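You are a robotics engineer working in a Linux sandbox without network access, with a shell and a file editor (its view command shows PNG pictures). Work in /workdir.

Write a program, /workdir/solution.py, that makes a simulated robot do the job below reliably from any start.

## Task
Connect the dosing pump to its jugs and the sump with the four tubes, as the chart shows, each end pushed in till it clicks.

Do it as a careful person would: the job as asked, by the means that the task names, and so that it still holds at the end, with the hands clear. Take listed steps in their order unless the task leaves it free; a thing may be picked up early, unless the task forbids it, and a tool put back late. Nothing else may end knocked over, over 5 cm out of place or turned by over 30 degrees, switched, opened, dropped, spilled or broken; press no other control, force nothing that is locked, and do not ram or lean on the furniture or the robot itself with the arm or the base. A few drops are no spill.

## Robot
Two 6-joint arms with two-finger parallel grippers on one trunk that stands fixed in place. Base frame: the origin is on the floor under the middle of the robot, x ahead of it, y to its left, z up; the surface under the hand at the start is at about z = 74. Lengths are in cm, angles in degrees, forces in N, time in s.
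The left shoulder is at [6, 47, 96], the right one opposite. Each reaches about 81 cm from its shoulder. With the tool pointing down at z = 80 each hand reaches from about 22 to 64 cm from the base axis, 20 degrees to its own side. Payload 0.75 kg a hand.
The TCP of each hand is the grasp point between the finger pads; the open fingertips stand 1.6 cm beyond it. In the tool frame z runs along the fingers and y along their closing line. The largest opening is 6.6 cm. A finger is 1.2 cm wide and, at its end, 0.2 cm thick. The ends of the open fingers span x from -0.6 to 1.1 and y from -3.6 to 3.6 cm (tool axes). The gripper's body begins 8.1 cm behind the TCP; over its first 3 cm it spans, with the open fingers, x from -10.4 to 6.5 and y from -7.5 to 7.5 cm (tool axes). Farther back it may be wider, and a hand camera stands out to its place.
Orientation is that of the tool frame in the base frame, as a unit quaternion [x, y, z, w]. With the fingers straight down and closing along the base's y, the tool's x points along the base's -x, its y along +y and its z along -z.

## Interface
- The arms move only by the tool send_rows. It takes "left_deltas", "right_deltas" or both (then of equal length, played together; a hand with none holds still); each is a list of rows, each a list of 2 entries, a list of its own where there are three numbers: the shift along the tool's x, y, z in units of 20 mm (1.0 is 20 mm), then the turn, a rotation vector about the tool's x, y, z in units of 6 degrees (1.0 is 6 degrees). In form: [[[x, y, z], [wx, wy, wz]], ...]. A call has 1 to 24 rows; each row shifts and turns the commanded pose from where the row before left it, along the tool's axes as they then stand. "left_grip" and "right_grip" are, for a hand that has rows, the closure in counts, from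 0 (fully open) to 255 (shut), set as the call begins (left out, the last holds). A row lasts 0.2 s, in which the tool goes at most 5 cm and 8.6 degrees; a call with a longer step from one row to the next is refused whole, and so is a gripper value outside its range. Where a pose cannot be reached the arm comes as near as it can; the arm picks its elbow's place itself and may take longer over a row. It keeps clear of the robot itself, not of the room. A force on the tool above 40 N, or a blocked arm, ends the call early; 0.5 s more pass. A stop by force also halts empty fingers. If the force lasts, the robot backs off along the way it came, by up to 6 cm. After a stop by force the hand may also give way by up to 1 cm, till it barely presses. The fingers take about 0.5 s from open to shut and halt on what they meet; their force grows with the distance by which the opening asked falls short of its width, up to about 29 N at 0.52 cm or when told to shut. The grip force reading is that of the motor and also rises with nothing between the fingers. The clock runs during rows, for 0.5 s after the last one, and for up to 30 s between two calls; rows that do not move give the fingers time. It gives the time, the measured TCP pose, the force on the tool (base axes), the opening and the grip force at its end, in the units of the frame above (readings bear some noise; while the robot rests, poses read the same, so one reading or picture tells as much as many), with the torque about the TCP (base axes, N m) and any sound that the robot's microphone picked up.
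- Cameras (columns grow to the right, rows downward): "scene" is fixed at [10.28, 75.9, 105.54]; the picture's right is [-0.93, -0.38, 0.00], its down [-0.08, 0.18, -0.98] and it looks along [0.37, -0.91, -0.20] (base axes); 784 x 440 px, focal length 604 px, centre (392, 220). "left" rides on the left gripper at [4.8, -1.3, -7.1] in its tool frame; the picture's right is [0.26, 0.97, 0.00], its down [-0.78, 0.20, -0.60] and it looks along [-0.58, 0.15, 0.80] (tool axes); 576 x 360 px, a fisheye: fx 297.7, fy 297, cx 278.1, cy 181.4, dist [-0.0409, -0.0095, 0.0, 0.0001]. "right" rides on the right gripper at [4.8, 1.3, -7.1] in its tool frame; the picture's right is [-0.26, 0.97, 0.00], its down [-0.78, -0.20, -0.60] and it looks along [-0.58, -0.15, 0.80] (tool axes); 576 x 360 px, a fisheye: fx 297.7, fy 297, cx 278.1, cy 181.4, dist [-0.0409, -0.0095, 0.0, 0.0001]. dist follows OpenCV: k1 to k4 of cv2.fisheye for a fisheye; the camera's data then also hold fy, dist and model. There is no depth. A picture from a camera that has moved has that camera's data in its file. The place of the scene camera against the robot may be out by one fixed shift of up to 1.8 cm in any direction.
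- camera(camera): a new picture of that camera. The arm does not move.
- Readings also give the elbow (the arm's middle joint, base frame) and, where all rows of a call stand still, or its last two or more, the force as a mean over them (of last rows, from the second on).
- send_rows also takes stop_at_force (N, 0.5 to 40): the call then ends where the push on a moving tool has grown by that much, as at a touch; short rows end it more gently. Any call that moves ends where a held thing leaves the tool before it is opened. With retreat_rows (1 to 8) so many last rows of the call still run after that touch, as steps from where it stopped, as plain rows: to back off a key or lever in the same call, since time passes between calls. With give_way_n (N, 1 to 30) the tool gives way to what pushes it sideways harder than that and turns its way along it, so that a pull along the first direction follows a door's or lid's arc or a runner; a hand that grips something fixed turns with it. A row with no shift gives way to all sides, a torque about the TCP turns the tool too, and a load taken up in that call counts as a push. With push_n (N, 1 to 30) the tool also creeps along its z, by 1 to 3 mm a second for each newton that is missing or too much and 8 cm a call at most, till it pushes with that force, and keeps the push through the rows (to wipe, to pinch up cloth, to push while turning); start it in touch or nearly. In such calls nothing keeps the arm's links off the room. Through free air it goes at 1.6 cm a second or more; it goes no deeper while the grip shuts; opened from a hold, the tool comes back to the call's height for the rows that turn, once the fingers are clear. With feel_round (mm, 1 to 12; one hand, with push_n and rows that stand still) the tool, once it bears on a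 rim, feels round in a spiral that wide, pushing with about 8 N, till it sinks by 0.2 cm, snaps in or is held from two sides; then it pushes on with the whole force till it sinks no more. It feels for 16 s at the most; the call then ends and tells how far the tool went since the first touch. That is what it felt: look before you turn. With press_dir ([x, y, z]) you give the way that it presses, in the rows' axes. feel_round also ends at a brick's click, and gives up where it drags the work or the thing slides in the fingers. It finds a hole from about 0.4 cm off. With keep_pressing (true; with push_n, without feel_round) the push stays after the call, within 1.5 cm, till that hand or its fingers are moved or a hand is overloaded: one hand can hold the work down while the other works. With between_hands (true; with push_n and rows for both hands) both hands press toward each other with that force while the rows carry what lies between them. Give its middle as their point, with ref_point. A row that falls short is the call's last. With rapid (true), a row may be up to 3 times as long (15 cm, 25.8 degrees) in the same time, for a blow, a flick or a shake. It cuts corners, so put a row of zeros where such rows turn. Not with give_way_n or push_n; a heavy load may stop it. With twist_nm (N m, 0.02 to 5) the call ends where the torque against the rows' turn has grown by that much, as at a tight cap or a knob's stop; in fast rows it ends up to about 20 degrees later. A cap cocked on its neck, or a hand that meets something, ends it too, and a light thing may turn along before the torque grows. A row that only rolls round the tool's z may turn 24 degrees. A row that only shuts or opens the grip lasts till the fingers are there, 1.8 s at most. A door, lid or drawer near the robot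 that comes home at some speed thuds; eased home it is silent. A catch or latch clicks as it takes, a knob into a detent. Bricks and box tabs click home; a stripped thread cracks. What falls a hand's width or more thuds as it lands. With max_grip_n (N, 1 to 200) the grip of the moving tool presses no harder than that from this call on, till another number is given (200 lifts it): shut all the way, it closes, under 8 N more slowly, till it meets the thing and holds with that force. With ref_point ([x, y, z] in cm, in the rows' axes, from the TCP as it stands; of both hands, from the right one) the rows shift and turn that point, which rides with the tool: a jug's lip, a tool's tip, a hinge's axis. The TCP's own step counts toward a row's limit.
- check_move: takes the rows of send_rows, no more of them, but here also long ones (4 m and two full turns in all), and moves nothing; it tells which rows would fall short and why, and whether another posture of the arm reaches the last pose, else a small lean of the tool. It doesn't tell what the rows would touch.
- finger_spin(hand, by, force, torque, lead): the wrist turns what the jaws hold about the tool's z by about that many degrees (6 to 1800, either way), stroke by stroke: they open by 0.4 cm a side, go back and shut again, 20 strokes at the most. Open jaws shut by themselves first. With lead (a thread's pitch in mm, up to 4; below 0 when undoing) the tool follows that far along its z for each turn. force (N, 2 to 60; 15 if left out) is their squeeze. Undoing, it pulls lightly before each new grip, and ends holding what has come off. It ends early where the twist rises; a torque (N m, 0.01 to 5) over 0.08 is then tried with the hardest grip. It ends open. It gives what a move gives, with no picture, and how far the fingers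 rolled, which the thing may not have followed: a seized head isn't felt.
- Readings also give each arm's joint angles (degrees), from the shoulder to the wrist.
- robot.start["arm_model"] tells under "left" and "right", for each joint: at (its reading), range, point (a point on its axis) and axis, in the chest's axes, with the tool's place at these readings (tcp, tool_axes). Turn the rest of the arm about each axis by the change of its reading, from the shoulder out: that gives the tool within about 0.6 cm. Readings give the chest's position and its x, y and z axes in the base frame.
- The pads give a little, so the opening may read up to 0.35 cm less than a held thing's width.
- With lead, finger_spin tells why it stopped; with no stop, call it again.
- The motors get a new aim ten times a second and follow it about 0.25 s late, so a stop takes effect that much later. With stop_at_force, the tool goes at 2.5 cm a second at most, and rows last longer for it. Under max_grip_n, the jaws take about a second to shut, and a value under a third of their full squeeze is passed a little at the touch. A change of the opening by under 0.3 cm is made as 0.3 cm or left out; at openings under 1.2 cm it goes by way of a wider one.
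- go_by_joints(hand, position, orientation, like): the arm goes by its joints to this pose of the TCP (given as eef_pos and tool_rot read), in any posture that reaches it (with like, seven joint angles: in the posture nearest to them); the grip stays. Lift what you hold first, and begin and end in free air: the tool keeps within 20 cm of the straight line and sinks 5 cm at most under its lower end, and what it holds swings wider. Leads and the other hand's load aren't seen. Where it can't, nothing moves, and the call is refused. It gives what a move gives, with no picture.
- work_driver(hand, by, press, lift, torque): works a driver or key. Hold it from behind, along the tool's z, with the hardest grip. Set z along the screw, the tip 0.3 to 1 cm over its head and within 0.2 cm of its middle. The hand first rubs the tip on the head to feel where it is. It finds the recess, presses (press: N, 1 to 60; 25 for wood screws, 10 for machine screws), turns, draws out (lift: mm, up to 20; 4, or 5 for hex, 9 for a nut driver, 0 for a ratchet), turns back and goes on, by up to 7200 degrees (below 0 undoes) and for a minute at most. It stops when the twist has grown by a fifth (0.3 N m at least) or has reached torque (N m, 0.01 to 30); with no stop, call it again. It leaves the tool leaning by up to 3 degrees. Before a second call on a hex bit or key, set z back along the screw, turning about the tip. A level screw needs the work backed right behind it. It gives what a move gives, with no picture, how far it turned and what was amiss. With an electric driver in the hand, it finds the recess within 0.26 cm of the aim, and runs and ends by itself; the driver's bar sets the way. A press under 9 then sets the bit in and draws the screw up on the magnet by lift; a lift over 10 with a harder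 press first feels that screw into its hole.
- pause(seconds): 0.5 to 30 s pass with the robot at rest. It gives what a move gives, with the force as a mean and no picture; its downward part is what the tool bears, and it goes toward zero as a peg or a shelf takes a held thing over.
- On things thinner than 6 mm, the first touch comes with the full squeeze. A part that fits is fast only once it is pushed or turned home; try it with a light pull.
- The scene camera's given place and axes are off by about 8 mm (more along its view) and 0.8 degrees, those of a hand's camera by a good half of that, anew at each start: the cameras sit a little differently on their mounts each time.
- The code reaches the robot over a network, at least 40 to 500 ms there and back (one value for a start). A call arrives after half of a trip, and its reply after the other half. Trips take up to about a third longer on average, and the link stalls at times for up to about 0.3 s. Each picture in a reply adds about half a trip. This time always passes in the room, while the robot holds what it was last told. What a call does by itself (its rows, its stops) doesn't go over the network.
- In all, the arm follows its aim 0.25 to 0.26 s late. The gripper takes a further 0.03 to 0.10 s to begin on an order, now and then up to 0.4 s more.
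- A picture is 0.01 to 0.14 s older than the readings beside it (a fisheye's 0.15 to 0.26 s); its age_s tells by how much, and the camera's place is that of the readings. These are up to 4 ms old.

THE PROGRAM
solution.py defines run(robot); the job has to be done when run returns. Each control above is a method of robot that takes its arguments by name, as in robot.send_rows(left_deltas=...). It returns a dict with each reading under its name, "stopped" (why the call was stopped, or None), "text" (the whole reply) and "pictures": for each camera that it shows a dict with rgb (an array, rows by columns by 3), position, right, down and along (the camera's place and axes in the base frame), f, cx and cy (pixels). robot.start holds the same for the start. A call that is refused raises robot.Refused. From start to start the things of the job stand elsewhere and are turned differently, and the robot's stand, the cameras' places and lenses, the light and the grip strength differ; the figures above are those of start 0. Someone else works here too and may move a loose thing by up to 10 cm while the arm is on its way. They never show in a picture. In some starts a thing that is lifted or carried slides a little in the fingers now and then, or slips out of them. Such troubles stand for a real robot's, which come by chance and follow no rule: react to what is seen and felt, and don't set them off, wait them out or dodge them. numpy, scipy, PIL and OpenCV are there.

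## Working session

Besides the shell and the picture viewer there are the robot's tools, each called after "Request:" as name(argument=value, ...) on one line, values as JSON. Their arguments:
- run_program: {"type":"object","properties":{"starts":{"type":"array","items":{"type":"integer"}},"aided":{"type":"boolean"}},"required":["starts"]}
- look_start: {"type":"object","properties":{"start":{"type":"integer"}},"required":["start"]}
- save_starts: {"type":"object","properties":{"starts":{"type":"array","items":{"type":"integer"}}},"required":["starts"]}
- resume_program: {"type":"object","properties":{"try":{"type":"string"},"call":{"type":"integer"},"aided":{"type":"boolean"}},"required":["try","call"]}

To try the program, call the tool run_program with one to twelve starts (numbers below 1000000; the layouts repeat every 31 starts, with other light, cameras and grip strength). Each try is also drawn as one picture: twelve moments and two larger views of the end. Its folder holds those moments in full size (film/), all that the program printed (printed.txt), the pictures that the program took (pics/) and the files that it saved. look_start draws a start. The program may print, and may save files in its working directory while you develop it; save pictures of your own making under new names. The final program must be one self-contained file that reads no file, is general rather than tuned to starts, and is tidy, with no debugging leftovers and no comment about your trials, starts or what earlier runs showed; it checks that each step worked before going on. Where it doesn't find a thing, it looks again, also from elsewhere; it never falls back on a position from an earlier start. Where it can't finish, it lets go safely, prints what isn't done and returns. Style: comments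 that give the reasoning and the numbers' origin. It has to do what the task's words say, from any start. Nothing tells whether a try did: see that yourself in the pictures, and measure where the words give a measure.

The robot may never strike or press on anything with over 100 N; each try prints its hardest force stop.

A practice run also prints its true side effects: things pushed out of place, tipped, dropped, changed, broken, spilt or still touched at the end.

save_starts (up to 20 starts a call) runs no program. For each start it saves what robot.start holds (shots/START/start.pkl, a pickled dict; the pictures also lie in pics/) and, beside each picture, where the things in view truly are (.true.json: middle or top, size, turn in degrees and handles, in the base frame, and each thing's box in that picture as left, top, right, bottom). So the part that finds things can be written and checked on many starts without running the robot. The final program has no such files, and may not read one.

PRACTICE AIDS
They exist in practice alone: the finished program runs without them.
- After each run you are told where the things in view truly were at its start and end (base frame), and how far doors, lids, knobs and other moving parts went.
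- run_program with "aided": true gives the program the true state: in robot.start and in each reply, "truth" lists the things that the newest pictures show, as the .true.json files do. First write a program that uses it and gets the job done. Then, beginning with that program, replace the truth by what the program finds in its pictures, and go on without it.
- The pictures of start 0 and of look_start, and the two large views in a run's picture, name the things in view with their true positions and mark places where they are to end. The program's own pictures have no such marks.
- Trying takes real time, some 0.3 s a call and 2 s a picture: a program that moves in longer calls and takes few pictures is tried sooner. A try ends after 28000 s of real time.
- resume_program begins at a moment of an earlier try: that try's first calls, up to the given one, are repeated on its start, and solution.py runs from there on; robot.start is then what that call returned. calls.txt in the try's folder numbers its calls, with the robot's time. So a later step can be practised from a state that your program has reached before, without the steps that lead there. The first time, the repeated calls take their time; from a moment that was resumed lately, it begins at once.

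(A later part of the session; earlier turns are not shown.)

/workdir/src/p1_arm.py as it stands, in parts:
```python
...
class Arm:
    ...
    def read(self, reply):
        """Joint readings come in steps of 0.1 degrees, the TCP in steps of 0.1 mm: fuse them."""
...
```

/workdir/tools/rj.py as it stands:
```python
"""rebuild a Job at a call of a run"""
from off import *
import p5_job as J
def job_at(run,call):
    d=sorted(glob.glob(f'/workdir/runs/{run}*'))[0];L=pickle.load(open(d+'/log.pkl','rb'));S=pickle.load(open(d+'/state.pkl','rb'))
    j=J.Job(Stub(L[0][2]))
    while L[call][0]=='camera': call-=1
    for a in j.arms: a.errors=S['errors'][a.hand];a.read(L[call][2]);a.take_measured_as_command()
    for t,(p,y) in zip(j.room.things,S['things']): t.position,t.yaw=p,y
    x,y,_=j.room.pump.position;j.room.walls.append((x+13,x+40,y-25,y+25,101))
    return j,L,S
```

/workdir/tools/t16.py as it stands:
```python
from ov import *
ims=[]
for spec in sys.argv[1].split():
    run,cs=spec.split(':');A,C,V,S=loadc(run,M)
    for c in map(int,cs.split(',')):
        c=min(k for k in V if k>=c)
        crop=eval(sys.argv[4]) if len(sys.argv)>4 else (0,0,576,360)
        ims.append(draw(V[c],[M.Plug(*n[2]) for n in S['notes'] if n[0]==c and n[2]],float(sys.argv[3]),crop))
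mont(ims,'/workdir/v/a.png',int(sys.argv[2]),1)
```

View /workdir/runs/024_start19/film.png

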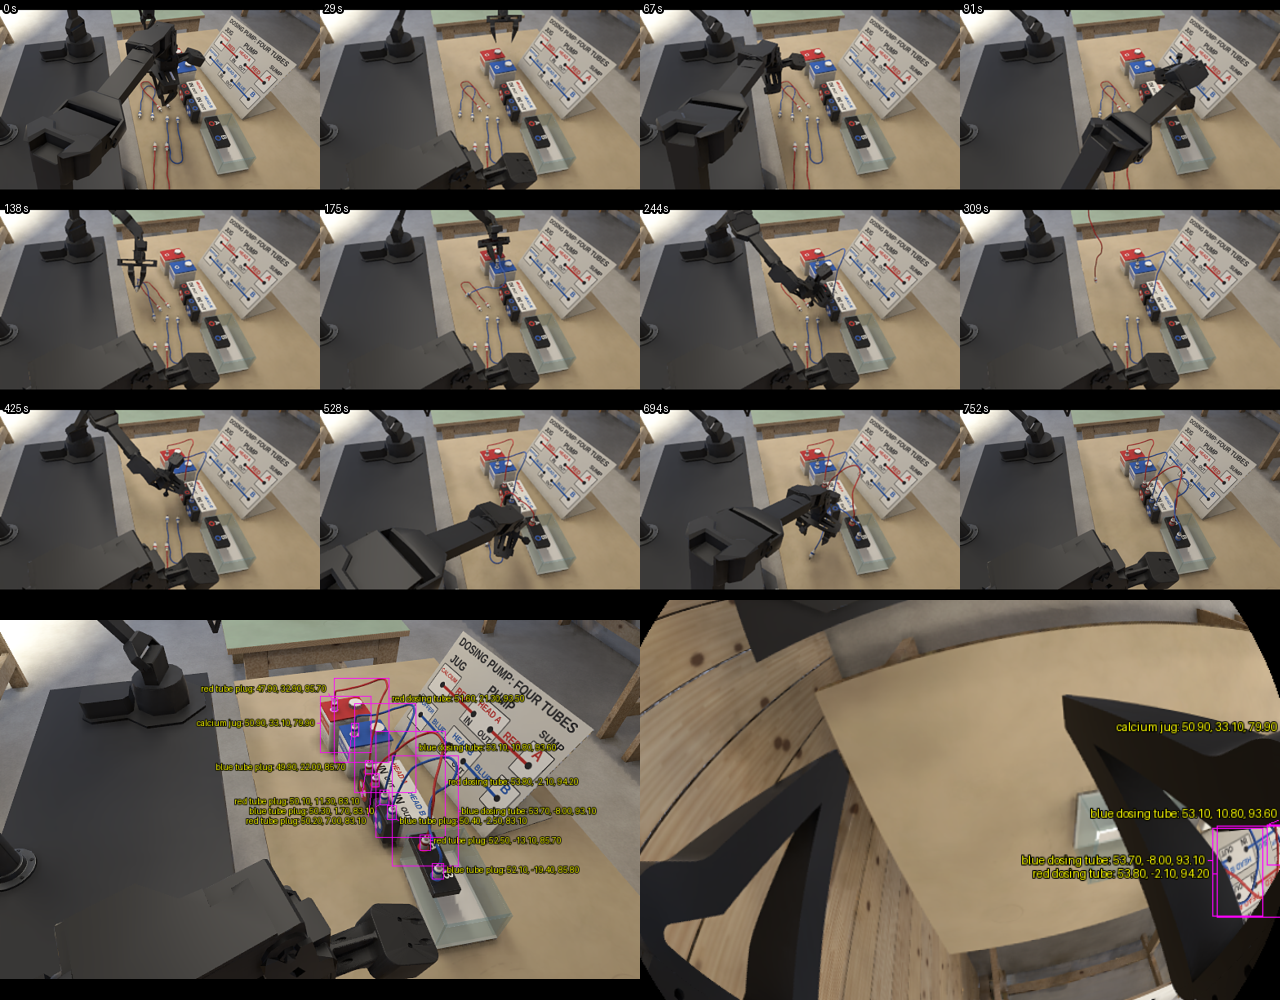

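Request:
run_program(starts=[95,96,98,99,100,101,102,103,104,105,108,109], aided=true)

```text
start 95: the program ran to its end; ended at 799 s after 387 calls; force stops 0; side effects: none; picture: runs/025_start95/film.png
truly, at the start (base frame, cm): red dosing tube middle [40.3, 8.0, 74.4]; red tube plug middle [40.4, -3.6, 74.8], turned 14.0 degrees; red tube plug middle [44.9, -2.7, 74.8], turned -170.0 degrees; blue dosing tube middle [29.5, 21.6, 74.4]; blue tube plug middle [29.2, 9.9, 74.8], turned -171.0 degrees; blue tube plug middle [33.8, 10.8, 74.8], turned 13.0 degrees; red dosing tube middle [34.7, -35.8, 74.5]; red tube plug middle [28.9, -25.7, 74.8], turned 17.0 degrees; red tube plug middle [33.8, -24.0, 74.8], turned -37.0 degrees; blue dosing tube middle [37.7, -28.3, 74.4]; blue tube plug middle [40.6, -16.7, 74.8], turned 155.0 degrees; blue tube plug middle [44.6, -19.3, 74.8], turned -15.0 degrees; nano sump middle [55.4, -26.9, 79.3], turned -92.0 degrees; twin dosing pump middle [56.4, -4.4, 78.0], turned -92.0 degrees; buffer jug middle [51.1, 12.4, 79.9], turned -93.0 degrees; calcium jug middle [53.0, 23.8, 79.9], turned -88.0 degrees
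truly, at the end (base frame, cm): red dosing tube middle [53.4, 12.3, 94.1]; red tube plug middle [50.0, 23.7, 85.7], turned 99.0 degrees; red tube plug middle [53.1, 2.7, 83.1], turned -131.0 degrees; blue dosing tube middle [54.3, 2.6, 93.0]; blue tube plug middle [48.2, 12.4, 85.8], turned 83.0 degrees; blue tube plug middle [52.7, -6.9, 83.1], turned -99.0 degrees; red dosing tube middle [54.5, -11.2, 94.4]; red tube plug middle [51.2, -21.6, 85.7], turned 116.0 degrees; red tube plug middle [52.9, -1.6, 83.2], turned -24.0 degrees; blue dosing tube middle [53.2, -16.6, 93.2]; blue tube plug middle [50.9, -27.9, 85.8], turned 110.0 degrees; blue tube plug middle [52.6, -11.2, 83.2], turned -27.0 degrees
calls 388 taken 8 t 1014 cpu 19

start 96: the program ran to its end; ended at 711 s after 421 calls; force stops 0; side effects: none; picture: runs/025_start96/film.png
truly, at the start (base frame, cm): red dosing tube middle [45.2, 15.6, 74.3]; red tube plug middle [40.0, 6.1, 74.8], turned -30.0 degrees; red tube plug middle [44.0, 3.7, 74.8], turned 148.0 degrees; blue dosing tube middle [27.6, -0.9, 74.3]; blue tube plug middle [29.8, -12.3, 74.8], turned -158.0 degrees; blue tube plug middle [34.1, -10.6, 74.8], turned -161.0 degrees; red dosing tube middle [36.1, -37.1, 74.6]; red tube plug middle [27.6, -28.7, 74.8], turned -115.0 degrees; red tube plug middle [34.4, -25.1, 74.8], turned -74.0 degrees; blue dosing tube middle [34.6, -31.7, 74.8]; blue tube plug middle [40.0, -21.7, 74.9], turned -44.0 degrees; blue tube plug middle [43.7, -25.1, 74.7], turned -60.0 degrees; nano sump middle [57.6, -34.3, 79.3], turned -97.0 degrees; calcium jug middle [54.2, 19.0, 79.9], turned -88.0 degrees; buffer jug middle [57.2, 8.2, 79.9], turned -88.0 degrees;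 twin dosing pump middle [54.8, -9.0, 78.0], turned -81.0 degrees
truly, at the end (base frame, cm): red dosing tube middle [54.1, 7.3, 92.2]; red tube plug middle [51.2, 18.9, 85.7], turned 47.0 degrees; red tube plug middle [50.1, -2.8, 83.2], turned -153.0 degrees; blue dosing tube middle [48.9, 14.6, 83.7]; blue tube plug middle [54.2, 8.2, 85.8], turned -110.0 degrees; blue tube plug middle [44.1, 5.4, 75.1], turned -41.0 degrees; red dosing tube middle [54.7, -17.0, 94.1]; red tube plug middle [53.8, -28.5, 85.8], turned 105.0 degrees; red tube plug middle [50.7, -7.0, 83.1], turned -25.0 degrees; blue dosing tube middle [55.1, -23.3, 93.2]; blue tube plug middle [53.0, -34.8, 85.8], turned 66.0 degrees; blue tube plug middle [52.2, -16.4, 83.1], turned -65.0 degrees
calls 422 taken 7 t 994 cpu 32

start 98: the program ran to its end; ended at 552 s after 348 calls; force stops 0; side effects: none; picture: runs/025_start98/film.png
truly, at the start (base frame, cm): red dosing tube middle [29.0, -1.5, 74.3]; red tube plug middle [25.3, -12.9, 74.8], turned 13.0 degrees; red tube plug middle [29.7, -11.9, 74.8], turned -168.0 degrees; blue dosing tube middle [22.8, 13.2, 74.4]; blue tube plug middle [22.6, 1.5, 74.8], turned -171.0 degrees; blue tube plug middle [27.1, 2.3, 74.8], turned -172.0 degrees; red dosing tube middle [26.2, -44.5, 74.4]; red tube plug middle [22.1, -33.6, 74.8], turned 11.0 degrees; red tube plug middle [26.6, -32.8, 74.8], turned -172.0 degrees; blue dosing tube middle [35.9, -34.4, 74.4]; blue tube plug middle [29.4, -24.6, 74.8], turned -160.0 degrees; blue tube plug middle [33.6, -22.9, 74.8], turned 25.0 degrees; buffer jug middle [42.2, 1.7, 79.9], turned -89.0 degrees; calcium jug middle [45.9, 13.1, 79.9], turned -95.0 degrees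; twin dosing pump middle [43.5, -15.9, 78.0], turned -96.0 degrees; nano sump middle [47.1, -38.3, 79.3], turned -90.0 degrees
truly, at the end (base frame, cm): red dosing tube middle [29.0, -1.5, 74.3]; red tube plug middle [25.3, -12.9, 74.8], turned 13.0 degrees; red tube plug middle [29.7, -11.9, 74.8], turned -168.0 degrees; blue dosing tube middle [22.8, 13.2, 74.4]; blue tube plug middle [22.6, 1.5, 74.8], turned -171.0 degrees; blue tube plug middle [27.1, 2.3, 74.8], turned -172.0 degrees; red dosing tube middle [26.2, -44.5, 74.4]; red tube plug middle [22.1, -33.6, 74.8], turned 11.0 degrees; red tube plug middle [26.6, -32.8, 74.8], turned -171.0 degrees; blue dosing tube middle [44.6, -29.4, 93.7]; blue tube plug middle [42.6, -39.5, 85.7], turned 79.0 degrees; blue tube plug middle [39.1, -22.5, 83.2], turned -84.0 degrees; nano sump middle [47.1, -38.3, 79.3], turned -90.0 degrees; twin dosing pump middle [43.5, -15.9, 78.0], turned -96.0 degrees
calls 349 taken 2 t 558 cpu 35

start 99: the program ran to its end; ended at 782 s after 481 calls; force stops 0; side effects: none; picture: runs/025_start99/film.png
truly, at the start (base frame, cm): red dosing tube middle [39.5, -5.0, 74.3]; red tube plug middle [32.6, -14.6, 74.8], turned -19.0 degrees; red tube plug middle [36.9, -16.2, 74.8], turned 159.0 degrees; blue dosing tube middle [31.2, 6.4, 74.4]; blue tube plug middle [31.5, -5.3, 74.8], turned -169.0 degrees; blue tube plug middle [36.0, -4.3, 74.8], turned 44.0 degrees; red dosing tube middle [29.3, -40.6, 74.4]; red tube plug middle [29.0, -28.9, 74.8], turned -8.0 degrees; red tube plug middle [33.5, -29.7, 74.8], turned 168.0 degrees; blue dosing tube middle [42.4, -29.7, 74.4]; blue tube plug middle [40.9, -18.1, 74.8], turned 174.0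 degrees; blue tube plug middle [45.5, -18.4, 74.8], turned -1.0 degrees; calcium jug middle [54.6, 14.8, 79.9], turned -95.0 degrees; buffer jug middle [59.1, 2.0, 79.9], turned -77.0 degrees; twin dosing pump middle [55.9, -14.9, 78.0], turned -95.0 degrees; nano sump middle [57.4, -38.5, 79.3], turned -79.0 degrees
truly, at the end (base frame, cm): red dosing tube middle [53.6, 2.4, 93.8]; red tube plug middle [51.6, 14.9, 85.8], turned 72.0 degrees; red tube plug middle [52.9, -7.7, 83.1], turned -174.0 degrees; blue dosing tube middle [58.0, -9.5, 93.0]; blue tube plug middle [56.2, 1.3, 85.8], turned 90.0 degrees; blue tube plug middle [52.1, -17.2, 83.2], turned -81.0 degrees; red dosing tube middle [55.6, -22.8, 93.6]; red tube plug middle [52.0, -34.2, 85.8], turned 108.0 degrees; red tube plug middle [52.5, -11.9, 83.1], turned -37.0 degrees; blue dosing tube middle [53.3, -28.2, 93.2]; blue tube plug middle [53.2, -40.5, 85.7], turned 109.0 degrees; blue tube plug middle [51.7, -21.4, 83.2], turned -37.0 degrees; nano sump middle [57.4, -38.5, 79.3], turned -79.0 degrees
calls 482 taken 8 t 973 cpu 22

start 100: the program ran to its end; ended at 779 s after 418 calls; force stops 0; side effects: none; picture: runs/025_start100/film.png
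truly, at the start (base frame, cm): red dosing tube middle [44.4, 20.9, 74.4]; red tube plug middle [39.9, 10.1, 74.8], turned -9.0 degrees; red tube plug middle [44.4, 9.2, 74.8], turned 166.0 degrees; blue dosing tube middle [27.3, 21.6, 74.3]; blue tube plug middle [31.5, 10.7, 74.8], turned -147.0 degrees; blue tube plug middle [35.4, 13.2, 74.8], turned -147.0 degrees; red dosing tube middle [43.1, -11.7, 74.4]; red tube plug middle [35.0, -3.3, 74.8], turned 35.0 degrees; red tube plug middle [38.9, -0.8, 74.8], turned -149.0 degrees; blue dosing tube middle [45.6, -20.0, 74.5]; blue tube plug middle [41.0, -9.5, 74.8], turned 9.0 degrees; blue tube plug middle [45.4, -8.2, 74.8], turned 16.0 degrees; buffer jug middle [55.3, 16.2, 79.9], turned -84.0 degrees; twin dosing pump middle [56.0, -0.3, 78.0], turned -98.0 degrees; nano sump middle [55.7, -25.8, 79.3], turned -97.0 degrees; calcium jug middle [59.2, 28.8, 79.9], turned -82.0 degrees
truly, at the end (base frame, cm): red dosing tube middle [56.9, 16.3, 93.9]; red tube plug middle [56.2, 28.3, 85.8], turned 103.0 degrees; red tube plug middle [53.3, 7.0, 83.1], turned -138.0 degrees; blue dosing tube middle [56.4, 5.3, 93.0]; blue tube plug middle [52.3, 15.8, 85.8], turned 70.0 degrees; blue tube plug middle [52.1, -2.5, 83.2], turned -154.0 degrees; red dosing tube middle [55.2, -8.2, 93.8]; red tube plug middle [51.8, -20.0, 85.8], turned 89.0 degrees; red tube plug middle [52.8, 2.8, 83.2], turned -25.0 degrees; blue dosing tube middle [53.1, -14.3, 92.6]; blue tube plug middle [51.0, -26.4, 85.7], turned 97.0 degrees; blue tube plug middle [51.5, -6.7, 83.1], turned -33.0 degrees
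calls 419 taken 8 t 1036 cpu 20

start 101: the program ran to its end; ended at 591 s after 351 calls; force stops 0; side effects: none; picture: runs/025_start101/film.png
truly, at the start (base frame, cm): red dosing tube middle [39.9, 10.5, 74.3]; red tube plug middle [36.0, -0.8, 74.8], turned 13.0 degrees; red tube plug middle [40.4, 0.1, 74.8], turned -169.0 degrees; blue dosing tube middle [29.6, 21.7, 74.4]; blue tube plug middle [33.6, 10.7, 74.8], turned -150.0 degrees; blue tube plug middle [37.5, 13.1, 74.8], turned -155.0 degrees; red dosing tube middle [34.3, -28.2, 74.4]; red tube plug middle [30.3, -17.2, 74.8], turned 10.0 degrees; red tube plug middle [34.9, -16.5, 74.8], turned -173.0 degrees; blue dosing tube middle [43.6, -27.1, 74.4]; blue tube plug middle [42.3, -15.4, 74.8], turned 173.0 degrees; blue tube plug middle [46.9, -15.8, 74.8], turned -2.0 degrees; nano sump middle [56.9, -22.1, 79.3], turned -82.0 degrees; twin dosing pump middle [54.1, 0.2, 78.0], turned -93.0 degrees; buffer jug middle [52.7, 16.3, 79.9], turned -84.0 degrees; calcium jug middle [56.0, 29.5, 79.9], turned -98.0 degrees
truly, at the end (base frame, cm): red dosing tube middle [42.6, 26.4, 88.1]; red tube plug middle [53.0, 30.0, 85.7], turned 61.0 degrees; red tube plug middle [37.9, 31.4, 75.7], turned 124.0 degrees; blue dosing tube middle [53.6, 5.5, 93.4]; blue tube plug middle [49.7, 16.0, 85.8], turned 59.0 degrees; blue tube plug middle [50.3, -2.2, 83.2], turned -154.0 degrees; red dosing tube middle [53.8, -6.6, 94.2]; red tube plug middle [51.7, -17.6, 85.7], turned 111.0 degrees; red tube plug middle [50.7, 3.1, 83.2], turned -35.0 degrees; blue dosing tube middle [52.9, -12.2, 93.2]; blue tube plug middle [52.6, -23.9, 85.7], turned 109.0 degrees; blue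 tube plug middle [50.1, -6.5, 83.1], turned -29.0 degrees
calls 352 taken 7 t 821 cpu 18

start 102: the program ran to its end; ended at 754 s after 424 calls; force stops 0; side effects: none; picture: runs/025_start102/film.png
truly, at the start (base frame, cm): red dosing tube middle [45.5, 9.6, 74.3]; red tube plug middle [40.7, 0.3, 74.8], turned -35.0 degrees; red tube plug middle [44.5, -2.4, 74.8], turned 144.0 degrees; blue dosing tube middle [29.2, 6.9, 74.4]; blue tube plug middle [29.0, -4.8, 74.8], turned -171.0 degrees; blue tube plug middle [33.5, -4.0, 74.8], turned 13.0 degrees; red dosing tube middle [32.9, -26.9, 74.4]; red tube plug middle [29.7, -15.6, 74.8], turned 6.0 degrees; red tube plug middle [34.3, -15.3, 74.8], turned -177.0 degrees; blue dosing tube middle [42.8, -24.6, 74.4]; blue tube plug middle [40.4, -13.2, 74.8], turned 178.0 degrees; blue tube plug middle [45.0, -13.1, 74.8], turned 3.0 degrees; buffer jug middle [53.6, 11.1, 79.9], turned -97.0 degrees; calcium jug middle [51.8, 23.0, 79.9], turned -91.0 degrees; twin dosing pump middle [54.1, -5.7, 78.0], turned -96.0 degrees; nano sump middle [53.4, -28.9, 79.3], turned -83.0 degrees
truly, at the end (base frame, cm): red dosing tube middle [51.7, 11.3, 89.0]; red tube plug middle [48.9, 23.0, 85.7], turned 70.0 degrees; red tube plug middle [51.2, 1.5, 83.2], turned -146.0 degrees; blue dosing tube middle [53.7, 0.4, 93.5]; blue tube plug middle [50.6, 11.5, 85.7], turned 91.0 degrees; blue tube plug middle [50.2, -8.0, 83.1], turned -139.0 degrees; red dosing tube middle [52.3, -13.3, 94.0]; red tube plug middle [48.3, -24.3, 85.7], turned 108.0 degrees; red tube plug middle [50.7, -2.7, 83.1], turned -37.0 degrees; blue dosing tube middle [50.4, -18.6, 93.1]; blue tube plug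 middle [49.0, -30.6, 85.8], turned 109.0 degrees; blue tube plug middle [49.7, -12.2, 83.1], turned -38.0 degrees; nano sump middle [53.4, -28.9, 79.3], turned -83.0 degrees; calcium jug middle [51.9, 23.0, 79.9], turned -91.0 degrees
calls 425 taken 8 t 975 cpu 24

start 103: the program ran to its end; ended at 754 s after 400 calls; force stops 0; side effects: none; picture: runs/025_start103/film.png
truly, at the start (base frame, cm): red dosing tube middle [32.2, 2.6, 74.4]; red tube plug middle [30.8, -8.9, 74.8], turned 5.0 degrees; red tube plug middle [34.9, -8.7, 74.8], turned 178.0 degrees; blue dosing tube middle [32.6, 14.7, 74.4]; blue tube plug middle [26.9, 4.0, 74.8], turned 151.0 degrees; blue tube plug middle [33.7, 3.0, 74.8], turned -98.0 degrees; red dosing tube middle [26.2, -31.5, 74.4]; red tube plug middle [23.6, -20.1, 74.8], turned 3.0 degrees; red tube plug middle [28.2, -20.0, 74.8], turned 179.0 degrees; blue dosing tube middle [41.7, -25.4, 74.4]; blue tube plug middle [37.5, -14.5, 74.8], turned -172.0 degrees; blue tube plug middle [42.0, -13.7, 74.8], turned 13.0 degrees; buffer jug middle [47.3, 6.9, 79.9], turned -101.0 degrees; nano sump middle [51.7, -34.3, 79.3], turned -89.0 degrees; calcium jug middle [49.5, 19.0, 79.9], turned -90.0 degrees; twin dosing pump middle [51.9, -11.2, 78.0], turned -101.0 degrees
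truly, at the end (base frame, cm): red dosing tube middle [49.8, 6.8, 93.7]; red tube plug middle [46.5, 19.0, 85.7], turned 72.0 degrees; red tube plug middle [49.7, -3.7, 83.1], turned -155.0 degrees; blue dosing tube middle [50.0, -3.0, 92.8]; blue tube plug middle [44.4, 7.5, 85.7], turned 97.0 degrees; blue tube plug middle [47.9, -13.2, 83.1], turned -86.0 degrees; red dosing tube middle [26.2, -31.5, 74.4]; red tube plug middle [23.6, -20.1, 74.8], turned 3.0 degrees; red tube plug middle [28.2, -20.0, 74.8], turned 179.0 degrees; blue dosing tube middle [50.0, -25.1, 94.2]; blue tube plug middle [47.2, -35.5, 85.8], turned 101.0 degrees; blue tube plug middle [47.2, -17.4, 83.2], turned -36.0 degrees; nano sump middle [51.7, -34.3, 79.3], turned -89.0 degrees; calcium jug middle [49.5, 19.0, 79.9], turned -90.0 degrees
calls 401 taken 6 t 885 cpu 28

start 104: the program ran to its end; ended at 904 s after 548 calls; force stops 0; side effects: none; picture: runs/025_start104/film.png
truly, at the start (base frame, cm): red dosing tube middle [31.7, 0.1, 74.4]; red tube plug middle [33.6, -11.4, 74.8], turned 24.0 degrees; red tube plug middle [37.9, -9.8, 74.8], turned -161.0 degrees; blue dosing tube middle [22.7, 10.5, 74.3]; blue tube plug middle [23.1, -1.2, 74.8], turned -168.0 degrees; blue tube plug middle [27.6, -0.1, 74.8], turned 16.0 degrees; red dosing tube middle [27.7, -22.8, 74.4]; red tube plug middle [25.2, -11.4, 74.8], turned 3.0 degrees; red tube plug middle [29.8, -11.3, 74.8], turned 179.0 degrees; blue dosing tube middle [34.6, -36.1, 74.4]; blue tube plug middle [34.7, -24.4, 74.8], turned 166.0 degrees; blue tube plug middle [39.2, -25.4, 74.8], turned -9.0 degrees; buffer jug middle [49.0, 6.0, 79.9], turned -105.0 degrees; twin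 dosing pump middle [49.4, -10.8, 78.0], turned -92.0 degrees; calcium jug middle [49.3, 19.4, 79.9], turned -85.0 degrees; nano sump middle [52.8, -35.5, 79.3], turned -94.0 degrees
truly, at the end (base frame, cm): red dosing tube middle [54.7, 21.0, 83.2]; red tube plug middle [46.3, 19.1, 85.9], turned 95.0 degrees; red tube plug middle [50.4, 28.5, 75.0], turned 87.0 degrees; blue dosing tube middle [41.0, -3.8, 91.4]; blue tube plug middle [45.7, -13.3, 83.2], turned -92.0 degrees; blue tube plug middle [46.1, 6.7, 85.8], turned 71.0 degrees; red dosing tube middle [27.6, -22.9, 74.4]; red tube plug middle [25.2, -11.4, 74.8], turned 1.0 degrees; red tube plug middle [29.0, -11.4, 74.8], turned -175.0 degrees; blue dosing tube middle [48.8, -25.3, 94.2]; blue tube plug middle [48.2, -36.3, 85.7], turned 116.0 degrees; blue tube plug middle [45.5, -17.6, 83.1], turned -24.0 degrees; nano sump middle [52.8, -35.5, 79.3], turned -94.0 degrees; calcium jug middle [49.3, 19.4, 79.9], turned -85.0 degrees
calls 549 taken 4 t 1088 cpu 42

start 105: the program ran to its end; ended at 680 s after 394 calls; force stops 0; side effects: none; picture: runs/025_start105/film.png
truly, at the start (base frame, cm): red dosing tube middle [42.3, 18.6, 74.4]; red tube plug middle [39.4, 7.3, 74.8], turned -5.0 degrees; red tube plug middle [43.9, 7.0, 74.8], turned 175.0 degrees; blue dosing tube middle [37.3, 10.5, 74.4]; blue tube plug middle [39.3, -1.0, 74.8], turned -160.0 degrees; blue tube plug middle [43.6, 0.7, 74.8], turned 24.0 degrees; red dosing tube middle [31.7, -24.7, 74.4]; red tube plug middle [32.4, -13.0, 74.8], turned -13.0 degrees; red tube plug middle [36.9, -14.2, 74.8], turned 163.0 degrees; blue dosing tube middle [42.0, -19.6, 74.4]; blue tube plug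 middle [39.7, -8.1, 74.8], turned 178.0 degrees; blue tube plug middle [44.3, -8.1, 74.8], turned 3.0 degrees; buffer jug middle [51.4, 18.2, 79.9], turned -93.0 degrees; twin dosing pump middle [53.4, 1.2, 78.0], turned -84.0 degrees; nano sump middle [55.6, -23.2, 79.3], turned -87.0 degrees
truly, at the end (base frame, cm): red dosing tube middle [53.0, 17.7, 93.7]; red tube plug middle [53.1, 30.2, 85.7], turned 89.0 degrees; red tube plug middle [49.1, 7.7, 83.1], turned -134.0 degrees; blue dosing tube middle [52.6, 7.3, 93.5]; blue tube plug middle [48.5, 18.4, 85.8], turned 83.0 degrees; blue tube plug middle [50.1, -1.8, 83.2], turned -142.0 degrees; red dosing tube middle [53.0, -6.7, 94.0]; red tube plug middle [50.9, -18.2, 85.8], turned 112.0 degrees; red tube plug middle [49.6, 3.5, 83.2], turned -16.0 degrees; blue dosing tube middle [52.1, -12.4, 92.9]; blue tube plug middle [51.2, -24.6, 85.7], turned 104.0 degrees; blue tube plug middle [50.6, -6.0, 83.2], turned -8.0 degrees
calls 395 taken 8 t 946 cpu 19

start 108: the program ran to its end; ended at 608 s after 379 calls; force stops 0; side effects: none; picture: runs/025_start108/film.png
truly, at the start (base frame, cm): red dosing tube middle [44.8, 8.3, 74.4]; red tube plug middle [37.1, 0.5, 74.8], turned 147.0 degrees; red tube plug middle [41.1, -2.0, 74.8], turned -32.0 degrees; blue dosing tube middle [40.2, 26.8, 74.4]; blue tube plug middle [33.0, 17.6, 74.8], turned 152.0 degrees; blue tube plug middle [37.1, 15.6, 74.8], turned -24.0 degrees; red dosing tube middle [31.3, -28.4, 74.4]; red tube plug middle [32.0, -16.7, 74.8], turned -13.0 degrees; red tube plug middle [36.4, -17.9, 74.8], turned 164.0 degrees; blue dosing tube middle [39.2, -22.9, 74.4]; blue tube plug middle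 [39.2, -11.2, 74.8], turned 167.0 degrees; blue tube plug middle [43.7, -12.1, 74.8], turned -8.0 degrees; buffer jug middle [54.3, 17.8, 79.9], turned -92.0 degrees; twin dosing pump middle [54.5, 1.0, 78.0], turned -95.0 degrees; nano sump middle [56.4, -24.1, 79.3], turned -93.0 degrees; calcium jug middle [63.9, 29.4, 79.9], turned -73.0 degrees
truly, at the end (base frame, cm): red dosing tube middle [58.7, 15.7, 93.1]; red tube plug middle [61.0, 28.5, 85.8], turned 98.0 degrees; red tube plug middle [51.5, 8.2, 83.1], turned -176.0 degrees; blue dosing tube middle [54.5, 6.9, 93.3]; blue tube plug middle [51.3, 17.9, 85.8], turned 70.0 degrees; blue tube plug middle [50.7, -1.3, 83.1], turned -144.0 degrees; red dosing tube middle [54.1, -6.6, 93.9]; red tube plug middle [52.2, -18.7, 85.7], turned 108.0 degrees; red tube plug middle [51.1, 4.0, 83.1], turned -30.0 degrees; blue dosing tube middle [53.3, -12.8, 92.7]; blue tube plug middle [51.9, -25.0, 85.7], turned 99.0 degrees; blue tube plug middle [50.2, -5.5, 83.1], turned -24.0 degrees
calls 380 taken 8 t 859 cpu 17

start 109: the program ran to its end; ended at 624 s after 383 calls; force stops 0; side effects: none; picture: runs/025_start109/film.png
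truly, at the start (base frame, cm): red dosing tube middle [43.9, 11.8, 74.4]; red tube plug middle [39.0, 1.2, 74.8], turned -11.0 degrees; red tube plug middle [43.5, 0.1, 74.8], turned 165.0 degrees; blue dosing tube middle [30.5, 15.2, 74.4]; blue tube plug middle [29.9, 3.5, 74.8], turned -173.0 degrees; blue tube plug middle [34.4, 4.2, 74.8], turned 11.0 degrees; red dosing tube middle [40.5, -21.4, 74.5]; red tube plug middle [31.9, -12.7, 74.8], turned 35.0 degrees; red tube plug middle [37.4, -10.4, 74.8], turned 10.0 degrees; blue dosing tube middle [41.7, -19.8, 74.5]; blue tube plug middle [40.2, -8.1, 74.8], turned 173.0 degrees; blue tube plug middle [44.9, -8.6, 74.8], turned 176.0 degrees; nano sump middle [54.8, -23.9, 79.3], turned -81.0 degrees; twin dosing pump middle [54.4, -0.2, 78.0], turned -82.0 degrees; buffer jug middle [56.2, 17.3, 79.9], turned -90.0 degrees; calcium jug middle [55.5, 27.9, 79.9], turned -86.0 degrees
truly, at the end (base frame, cm): red dosing tube middle [54.1, 15.7, 93.5]; red tube plug middle [52.5, 27.7, 85.7], turned 102.0 degrees; red tube plug middle [49.8, 6.2, 83.2], turned -117.0 degrees; blue dosing tube middle [54.7, 5.7, 93.9]; blue tube plug middle [53.2, 17.3, 85.8], turned 84.0 degrees; blue tube plug middle [51.2, -3.3, 83.2], turned -165.0 degrees; red dosing tube middle [52.4, -7.6, 93.7]; red tube plug middle [49.6, -19.4, 85.7], turned 118.0 degrees; red tube plug middle [50.4, 2.0, 83.1], turned -24.0 degrees; blue dosing tube middle [53.2, -15.4, 94.5]; blue tube plug middle [50.5, -25.8, 85.8], turned 87.0 degrees; blue tube plug middle [51.8, -7.5, 83.2], turned -27.0 degrees
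calls 384 taken 8 t 854 cpu 17
```

```bash
cd /workdir/tools; python notes.py 025_start96,025_start98,025_start101,025_start103,025_start104,025_start99,025_start102 | cut -c1-230; python notes.py 025_start95,025_start100,025_start105,025_start108,025_start109 | grep -E "##|P:|SHOULDER|@|DETOUR| c[3-9]" | cut -c1-200
```

```text
## 025_start101
50 buffer jug L c1.7 (33,11) h-62 dip-0 40 -10 held.86 n-110 d-170 <13:.55 16:.97!>
96 pump B in L c1.0 (35,11) h142 dip30 40 0 held.83 n0 <16:.53 19:-1.16!>
131 calcium jug L c0.2 (36,-0) h-80 dip1 40 0 held.87 n-120 d180 <13:.57 16:.99!>
   182 P: Giving up the tube from the calcium jug to the pump A in: the red plug lies where it cannot be taken
184 sump A R c0.4 (30,-18) h97 dip-0 40 0 held.76 n110 d170 <13:.53 16:.98!>
233 pump A out R c1.0 (36,-14) h-138 dip33 40 0 held.46 n0 <16:.58 19:.99!>
268 sump B R c1.0 (42,-16) h84 dip0 40 0 held.79 n110 d170 <13:.55 16:.95!>
316 pump B out R c0.5 (37,-22) h-133 dip31 40 0 held.52 n10 <13:.53 16:.99!>
   351 P: No plug has clicked into: pump A in
## 025_start102
50 buffer jug L c1.3 (29,-4) h-78 dip-0 40 0 held.92 n-90 d-170 <13:.56 16:.92!>
96 pump B in R c0.7 (36,7) h145 dip31 40 -20 held.83 n20 <10:.46 13:.96!>
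131 calcium jug R c4.8 (41,1) h-122 dip-1 -10 0 DETOUR held.69 lay(37,0)
154 calcium jug L c0.3 (37,0) h-113 dip-1 40 0 held.82 n-110 d-170 <13:.64 16:-1.01!>
199 pump A in L c0.9 (38,19) h134 dip39 40 -10 held.75 n10 <13:.58 16:.98!>
235 sump A R c0.3 (30,-16) h94 dip0 40 0 held.82 n110 d170 <13:.58 16:.98!>
284 pump A out R c1.0 (33,-22) h-133 dip32 40 0 held.56 n0 <13:.57 16:-1.07!>
318 sump B R c4.5 (41,-14) h92 dip0 10 0 DETOUR held.83 lay(37,-13)
342 sump B R c0.3 (37,-14) h95 dip-2 40 0 held.85 n110 d170 <13:.58 16:.96!>
389 pump B out R c0.7 (34,-27) h-140 dip35 40 0 held.55 n0 <13:.54 16:.91!>
   424 P: All eight plugs clicked home.
## 025_start103
50 buffer jug L c0.2 (27,5) h-110 dip-0 40 0 held.76 n-80 d-160 held.70 held.74 held.72 <16:.60 19:.95!>
97 pump B in R c0.1 (30,2) h160 dip44 40 0 held.69 n70 <19:.56 19:.98!>
136 calcium jug L c0.0 (31,-8) h-90 dip-0 40 0 held.76 n-110 d-170 held.69 held.62 held.58 <13:.61 16:-1.00!>
182 pump A in L c1.5 (31,17) h135 dip31 40 -10 held.77 n0 <13:.61 16:.98!>
217 sump A R c0.3 (24,-21) h93 dip0 40 0
   223 P: sump A: the right arm stopped: out of reach
229 sump A R c0.4 (24,-21) h91 dip-2 40 0
   232 P: sump A: the right arm stopped: out of reach
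238 sump A R c0.6 (24,-21) h92 dip-3 40 0
   241 P: sump A: the right arm stopped: out of reach
247 sump A R c0.5 (24,-21) h92 dip-1 40 0
   250 P: sump A: the right arm stopped: out of reach
256 sump A R c0.7 (24,-21) h92 dip-3 40 0
   259 P: sump A: the right arm stopped: out of reach
265 sump A R c0.8 (24,-21) h91 dip-3 40 0
   268 P: sump A: the right arm stopped: out of reach
274 sump A R c0.8 (24,-21) h92 dip-2 40 0
   277 P: sump A: the right arm stopped: out of reach
   279 P: Giving up the tube from the sump A to the pump A out: no plug could be put into the sump A
280 sump B R c1.5 (38,-15) h97 dip1 33 0
   288 P: sump B: the hand met something on its way down
294 sump B R c6.3 (38,-15) h101 dip-2 -10 0 DETOUR held.70 lay(34,-15)
318 sump B R c0.2 (34,-15) h103 dip-2 40 0 held.82 n110 d170 held.62 held.58 held.55 <13:.60 16:-1.03!>
363 pump B out R c0.6 (32,-31) h-144 dip31 40 0 held.56 n-10 <16:.76 19:-1.12!>
   400 P: No plug has clicked into: pump A out, sump A
## 025_start104
50 buffer jug L c1.5 (23,-0) h-76 dip-0 40 -10
   57 P: buffer jug: the left arm stopped: out of reach
68 buffer jug R c4.6 (23,-0) h-78 dip1 20 0 DETOUR
   71 P: buffer jug: the right arm stopped: out of reach
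77 buffer jug L c1.0 (23,-0) h-78 dip2 40 -10
   84 P: buffer jug: the left arm stopped: out of reach
92 buffer jug R c4.3 (23,-0) h-77 dip0 20 0 DETOUR
   96 P: buffer jug: the right arm stopped: out of reach
102 buffer jug L c1.3 (23,-0) h-77 dip1 40 -10
   107 P: buffer jug: the left arm stopped: out of reach
115 buffer jug R c4.9 (23,-0) h-77 dip1 20 0 DETOUR
   119 P: buffer jug: the right arm stopped: out of reach
125 buffer jug L c4.3 (28,1) h-78 dip1 40 0 held.87 n-110 d-170 <19:-1.05 19:-1.32!>
176 pump B in R c6.7 (32,-9) h-94 dip43 40 -20
   186 P: pump B in: the hand met something on its way down
192 pump B in R c4.8 (32,-9) h-95 dip30 47 35 held.55 n70 <13:.57 16:-1.01!>
226 calcium jug L c1.4 (34,-11) h-68 dip0 40 0 held.77 n-100 d-170 <10:.52 13:.63 16:-1.39> SHOULDER SHOULDER SHOULDER
   284 P: calcium jug: the plug does not stand in the calcium jug
302 calcium jug L c0.1 (32,14) h142 dip35 40 0 held.68 n-110 d-170 held.63 n-80 held.63
   327 P: calcium jug: the calcium jug is not where it was lay(40,28)
   352 P: Giving up the tube from the calcium jug to the pump A in: the calcium jug is not to be found
353 sump A R c0.3 (25,-12) h91 dip0 40 0
   358 P: sump A: the right arm stopped: out of reach
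364 sump A R c0.6 (25,-12) h91 dip-3 40 0
   369 P: sump A: the right arm stopped: out of reach
375 sump A R c0.3 (25,-12) h92 dip-2 40 0
   380 P: sump A: the right arm stopped: out of reach
386 sump A R c0.5 (25,-12) h91 dip-2 40 0
   391 P: sump A: the right arm stopped: out of reach
397 sump A R c0.4 (25,-12) h91 dip-3 40 0
   402 P: sump A: the right arm stopped: out of reach
408 sump A R c0.4 (25,-12) h92 dip-2 40 0
   413 P: sump A: the right arm stopped: out of reach
419 sump A R c1.0 (25,-12) h91 dip-4 40 0
   424 P: sump A: the right arm stopped: out of reach
   426 P: Giving up the tube from the sump A to the pump A out: no plug could be put into the sump A
427 sump B R c0.1 (35,-25) h80 dip0 40 0 held.79 n100 d170 held.51 held.48 held.43 <3:.07 5:.08 7:.08> held.39 @-0.20 0 <3:.10 5:.11 7:.12> held.47 @0.20 0 <3:.03 5:.03 7:.03> held.48 @-0.38 0 <16:.59 19:-1.01!>
513 pump B out R c0.6 (33,-31) h-146 dip35 40 0 held.41 n0 <13:.55 16:-1.02!>
   548 P: No plug has clicked into: calcium jug, pump A in, pump A out, sump A
## 025_start96
50 buffer jug R c1.9 (30,-12) h-69 dip-1 40 0 held.73 n70 d180 <13:.55 16:-1.01!>
97 pump B in L c3.0 (44,18) h176 dip50 33 0 held.73 lay(34,15)
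121 pump B in L c4.1 (43,9) h-140 dip17 10 0 DETOUR
   130 P: pump B in: the hand met something on its way down
136 pump B in L c4.2 (43,9) h-140 dip15 0 0 DETOUR held.61 lay(34,5)
   160 P: Giving up the tube from the buffer jug to the pump B in: the blue plug lies where it cannot be taken
161 calcium jug L c4.4 (40,7) h-121 dip-0 0 0 DETOUR
   163 P: calcium jug: the plug does not lie as it did
169 calcium jug L c0.2 (31,6) h-170 dip-2 40 0 held.79 n-110 d-170 held.63 held.63 held.63 <16:.61 19:-1.01!>
214 pump A in L c0.8 (35,14) h132 dip16 40 0 held.79 n0 <16:.76 19:-1.31!>
249 sump A R c0.3 (28,-29) h124 dip0 40 0 held.70 n110 d170 <13:.55 16:.93!>
297 pump A out R c0.9 (38,-26) h-136 dip33 40 0 held.54 n10 <13:.54 16:-1.07!>
331 sump B R c0.2 (40,-22) h61 dip0 40 0
   333 P: sump B: the plug does not lie as it did
339 sump B R c0.3 (41,-24) h59 dip2 40 0 held.73 n90 d170 <16:.59 19:.95!>
385 pump B out R c0.5 (40,-30) h-145 dip29 33 0 held.66 n-20 <13:.62 16:-1.00!>
   421 P: No plug has clicked into: pump B in
## 025_start98
50 buffer jug L c1.0 (23,2) h-78 dip-0 40 -10
   55 P: buffer jug: the left arm stopped: out of reach
61 buffer jug L c1.0 (23,2) h-79 dip-1 40 -10
   64 P: buffer jug: the left arm stopped: out of reach
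70 buffer jug L c0.8 (23,2) h-79 dip1 40 -10
   73 P: buffer jug: the left arm stopped: out of reach
79 buffer jug L c0.8 (23,2) h-79 dip-1 40 -10
   82 P: buffer jug: the left arm stopped: out of reach
88 buffer jug L c0.6 (23,2) h-79 dip1 40 -10
   91 P: buffer jug: the left arm stopped: out of reach
97 buffer jug L c0.7 (23,2) h-79 dip1 40 -10
   100 P: buffer jug: the left arm stopped: out of reach
106 buffer jug L c0.6 (23,2) h-80 dip-1 40 -10
   109 P: buffer jug: the left arm stopped: out of reach
   111 P: Giving up the tube from the buffer jug to the pump B in: no plug could be put into the buffer jug
113 calcium jug R c0.8 (25,-12) h-76 dip-1 40 0
   118 P: calcium jug: the right arm stopped: out of reach
124 calcium jug R c0.8 (25,-12) h-77 dip-1 40 0
   129 P: calcium jug: the right arm stopped: out of reach
135 calcium jug R c0.8 (25,-12) h-78 dip-1 40 0
   140 P: calcium jug: the right arm stopped: out of reach
146 calcium jug R c0.8 (25,-12) h-77 dip-1 40 0
   151 P: calcium jug: the right arm stopped: out of reach
157 calcium jug R c0.8 (25,-12) h-77 dip0 40 0
   162 P: calcium jug: the right arm stopped: out of reach
168 calcium jug R c0.8 (25,-12) h-77 dip1 40 0
   173 P: calcium jug: the right arm stopped: out of reach
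179 calcium jug R c0.8 (25,-12) h-77 dip-1 40 0
   184 P: calcium jug: the right arm stopped: out of reach
   186 P: Giving up the tube from the calcium jug to the pump A in: no plug could be put into the calcium jug
187 sump A R c0.3 (23,-34) h99 dip-1 40 0
   190 P: sump A: the right arm stopped: out of reach
196 sump A R c0.4 (23,-34) h100 dip-2 40 0
   199 P: sump A: the right arm stopped: out of reach
205 sump A R c0.4 (23,-34) h100 dip-2 40 0
   208 P: sump A: the right arm stopped: out of reach
214 sump A R c0.3 (23,-34) h100 dip-2 40 0
   217 P: sump A: the right arm stopped: out of reach
223 sump A R c0.4 (23,-34) h100 dip-3 40 0
   228 P: sump A: the right arm stopped: out of reach
234 sump A R c0.7 (23,-34) h99 dip-4 40 0
   237 P: sump A: the right arm stopped: out of reach
243 sump A R c0.3 (23,-34) h100 dip-2 40 0
   246 P: sump A: the right arm stopped: out of reach
   248 P: Giving up the tube from the sump A to the pump A out: no plug could be put into the sump A
249 sump B R c1.4 (30,-25) h114 dip1 40 -10 held.82 n100 d160 <19:.50 19:.95!>
302 pump B out R c0.1 (26,-34) h-146 dip34 40 0 held.51 n-60 <13:.44 16:.70 19:-1.33> SHOULDER <16:.41 19:.79!>
   348 P: No plug has clicked into: calcium jug, buffer jug, pump A in, pump A out, pump B in, sump A
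## 025_start99
50 buffer jug L c2.1 (31,-5) h-77 dip-0 40 -10
   63 P: buffer jug: the plug is not in the fingers
76 buffer jug L c1.5 (31,-5) h-77 dip-2 40 -10
   88 P: buffer jug: the left arm stopped: stopped in row 2 (left hand): the held thing left the tool; the commanded pose is now the measured one
103 buffer jug L c1.6 (31,-4) h-78 dip2 40 0 held.86 n-90 d-170 <13:.61 16:.99!>
150 pump B in R c0.2 (42,-3) h145 dip34 40 0 held.75 n60 <13:.62 16:-1.05!>
185 calcium jug L c0.8 (33,-14) h-109 dip1 40 0
   197 P: calcium jug: the left arm stopped: stopped in row 3 (left hand): the held thing left the tool; the commanded pose is now the measured one
209 calcium jug L c1.2 (33,-14) h-110 dip5 47 0
   221 P: calcium jug: the left arm stopped: stopped in row 3 (left hand): the held thing left the tool; the commanded pose is now the measured one
233 calcium jug L c0.9 (32,-14) h-110 dip1 40 0 held.85 n-110 d-170 held.59 held.60 <16:.59 19:.97!>
281 pump A in L c2.3 (36,12) h138 dip32 40 0 held.73 n-20 <19:.66 19:-1.11!>
317 sump A R c0.3 (29,-29) h80 dip-1 40 0 held.82 n110 d170 <13:.60 16:-1.01!>
367 pump A out R c0.7 (37,-30) h-142 dip33 40 0 held.45 n0 <13:.57 16:.97!>
401 sump B R c0.1 (41,-18) h88 dip1 40 0 held.77 n110 d170 <13:.56 16:.96!>
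446 pump B out R c0.5 (38,-36) h-138 dip33 40 0 held.42 n0 <13:.54 16:.98!>
   481 P: All eight plugs clicked home.
## 025_start100
130 calcium jug L c1.6 (40,11) h-101 dip-0 40 10 held.83 n-100 d180 <25:-1.09 25:-1.05 25:-1.11> SHOULDER <16:.28 19:.77!>
315 sump B R c4.3 (41,-10) h106 dip0 10 0 DETOUR held.83 lay(43,-9)
   418 P: All eight plugs clicked home.
## 025_start105
132 calcium jug L c4.3 (40,8) h-91 dip0 10 0 DETOUR
   134 P: calcium jug: the plug does not lie as it did
140 calcium jug L c3.4 (37,8) h-102 dip-1 40 10 held.87 n-110 d170 <13:.69 16:-1.05!>
219 sump A R c0.4 (32,-14) h80 dip0 40 0 held.80 n110 d170 <16:.61 19:-1.15 19:-1.25> SHOULDER <12:.30 16:.54!>
   394 P: All eight plugs clicked home.
## 025_start108
   379 P: All eight plugs clicked home.
## 025_start109
   383 P: All eight plugs clicked home.
## 025_start95
   387 P: All eight plugs clicked home.
```

```bash
cd /workdir/tools; cat > t22.py <<'EOF'
from rj import *
seen=set()
for run in ('025_start98','025_start103','025_start104'):
    j,L,S=job_at(run,0);k0=0
    for i,(n,k,r) in enumerate(L):
        if 'out of reach' in r.get('text',''):
            h='left' if 'left_deltas' in k else 'right';a=getattr(j,h);a.read(r)
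            line=[l for l in r['text'].splitlines() if 'out of reach' in l][0]
            key=(run,h,round(a.read_position[1]/5))
            if key in seen: continue
            seen.add(key)
            print(run,i,h,len(k[h+'_deltas']),'rows',line[:330]);print('   tcp',a.read_position,'x',a.read_axes[:,0],'z',a.read_axes[:,2],'q',np.degrees(a.q).round(0),'elbow',r[h+'_elbow'])
EOF
python t22.py; ls ../runs/025_start98/film; python t16.py "025_start98:53,115,188" 3 0.9
```

```text
025_start98 55 left 7 rows left hand out of reach, approached as far as the arm can: row 5 (row 5: the arm would meet the robot's body; short by 1.4 cm and 1.0 degrees)
   tcp [22.47  1.6  82.2 ] x [ 0.28 -0.71  0.64] z [-0.01 -0.67 -0.74] q [-63.  24. 118. -94.  18. -81.] elbow [14.21, 31.21, 120.8]
025_start98 118 right 2 rows right hand out of reach, approached as far as the arm can: row 1 (row 1: the arm would meet the robot's body; short by 0.8 cm and 0.0 degrees)
   tcp [ 25.94 -12.6   79.58] x [ 0.11 -0.72  0.69] z [ 0.15 -0.67 -0.73] q [ 70.  48.  77. -21.  93. -23.] elbow [14.8, -22.22, 111.5]
025_start98 129 right 2 rows right hand out of reach, approached as far as the arm can: row 1 (row 1: the arm would meet the robot's body; short by 0.6 cm and 0.0 degrees)
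   tcp [ 25.89 -12.49  79.61] x [ 0.12 -0.71  0.69] z [ 0.16 -0.67 -0.72] q [ 71.  49.  77. -22.  93. -23.] elbow [14.71, -22.09, 111.4]
025_start98 190 right 6 rows right hand out of reach, approached as far as the arm can: row 4 (row 4: the arm would meet the robot's body; short by 1.3 cm and 1.0 degrees)
   tcp [ 22.48 -33.45  82.4 ] x [-0.12  0.71  0.69] z [-0.15  0.68 -0.72] q [  0.   7. 154.  61.  51.  27.] elbow [15.42, -47.01, 125.1]
025_start103 223 right 3 rows right hand out of reach, approached as far as the arm can: row 2 (row 2: the arm would meet the robot's body; short by 1.6 cm and 1.0 degrees)
   tcp [ 23.73 -20.03  79.59] x [-0.09  0.73  0.67] z [-0.03  0.67 -0.74] q [ 36.  16. 147. 105.  35.  21.] elbow [17.5, -38.59, 123.09]
025_start104 57 left 4 rows left hand out of reach, approached as far as the arm can: row 2 (row 2: the arm would meet the robot's body; short by 0.8 cm and 0.0 degrees)
   tcp [23.27 -0.44 80.84] x [ 0.32 -0.71  0.62] z [ 0.02 -0.65 -0.76] q [-64.  29. 113. -90.  16. -88.] elbow [14.7, 29.39, 119.41]
025_start104 71 right 4 rows right hand out of reach, approached as far as the arm can: row 2 (row 2: the arm would meet the robot's body; short by 0.9 cm and 0.0 degrees)
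   tcp [23.7  -0.45 81.73] x [ 0.19 -0.9   0.39] z [ 0.15 -0.36 -0.92] q [ 75.  52.  56. -14.  90. -26.] elbow [13.2, -20.59, 109.7]
025_start104 358 right 3 rows right hand out of reach, approached as far as the arm can: row 2 (row 2: the arm would meet the robot's body; short by 1.5 cm and 1.0 degrees)
   tcp [ 24.12 -10.94  79.13] x [-0.08  0.75  0.66] z [-0.06  0.66 -0.75] q [ 50.  23. 132. 102.  29.  39.] elbow [17.11, -33.8, 121.3]
00_0s.png
01_29s.png
02_58s.png
03_90s.png
04_119s.png
05_155s.png
06_189s.png
07_236s.png
08_291s.png
09_362s.png
10_447s.png
11_552s.png
```

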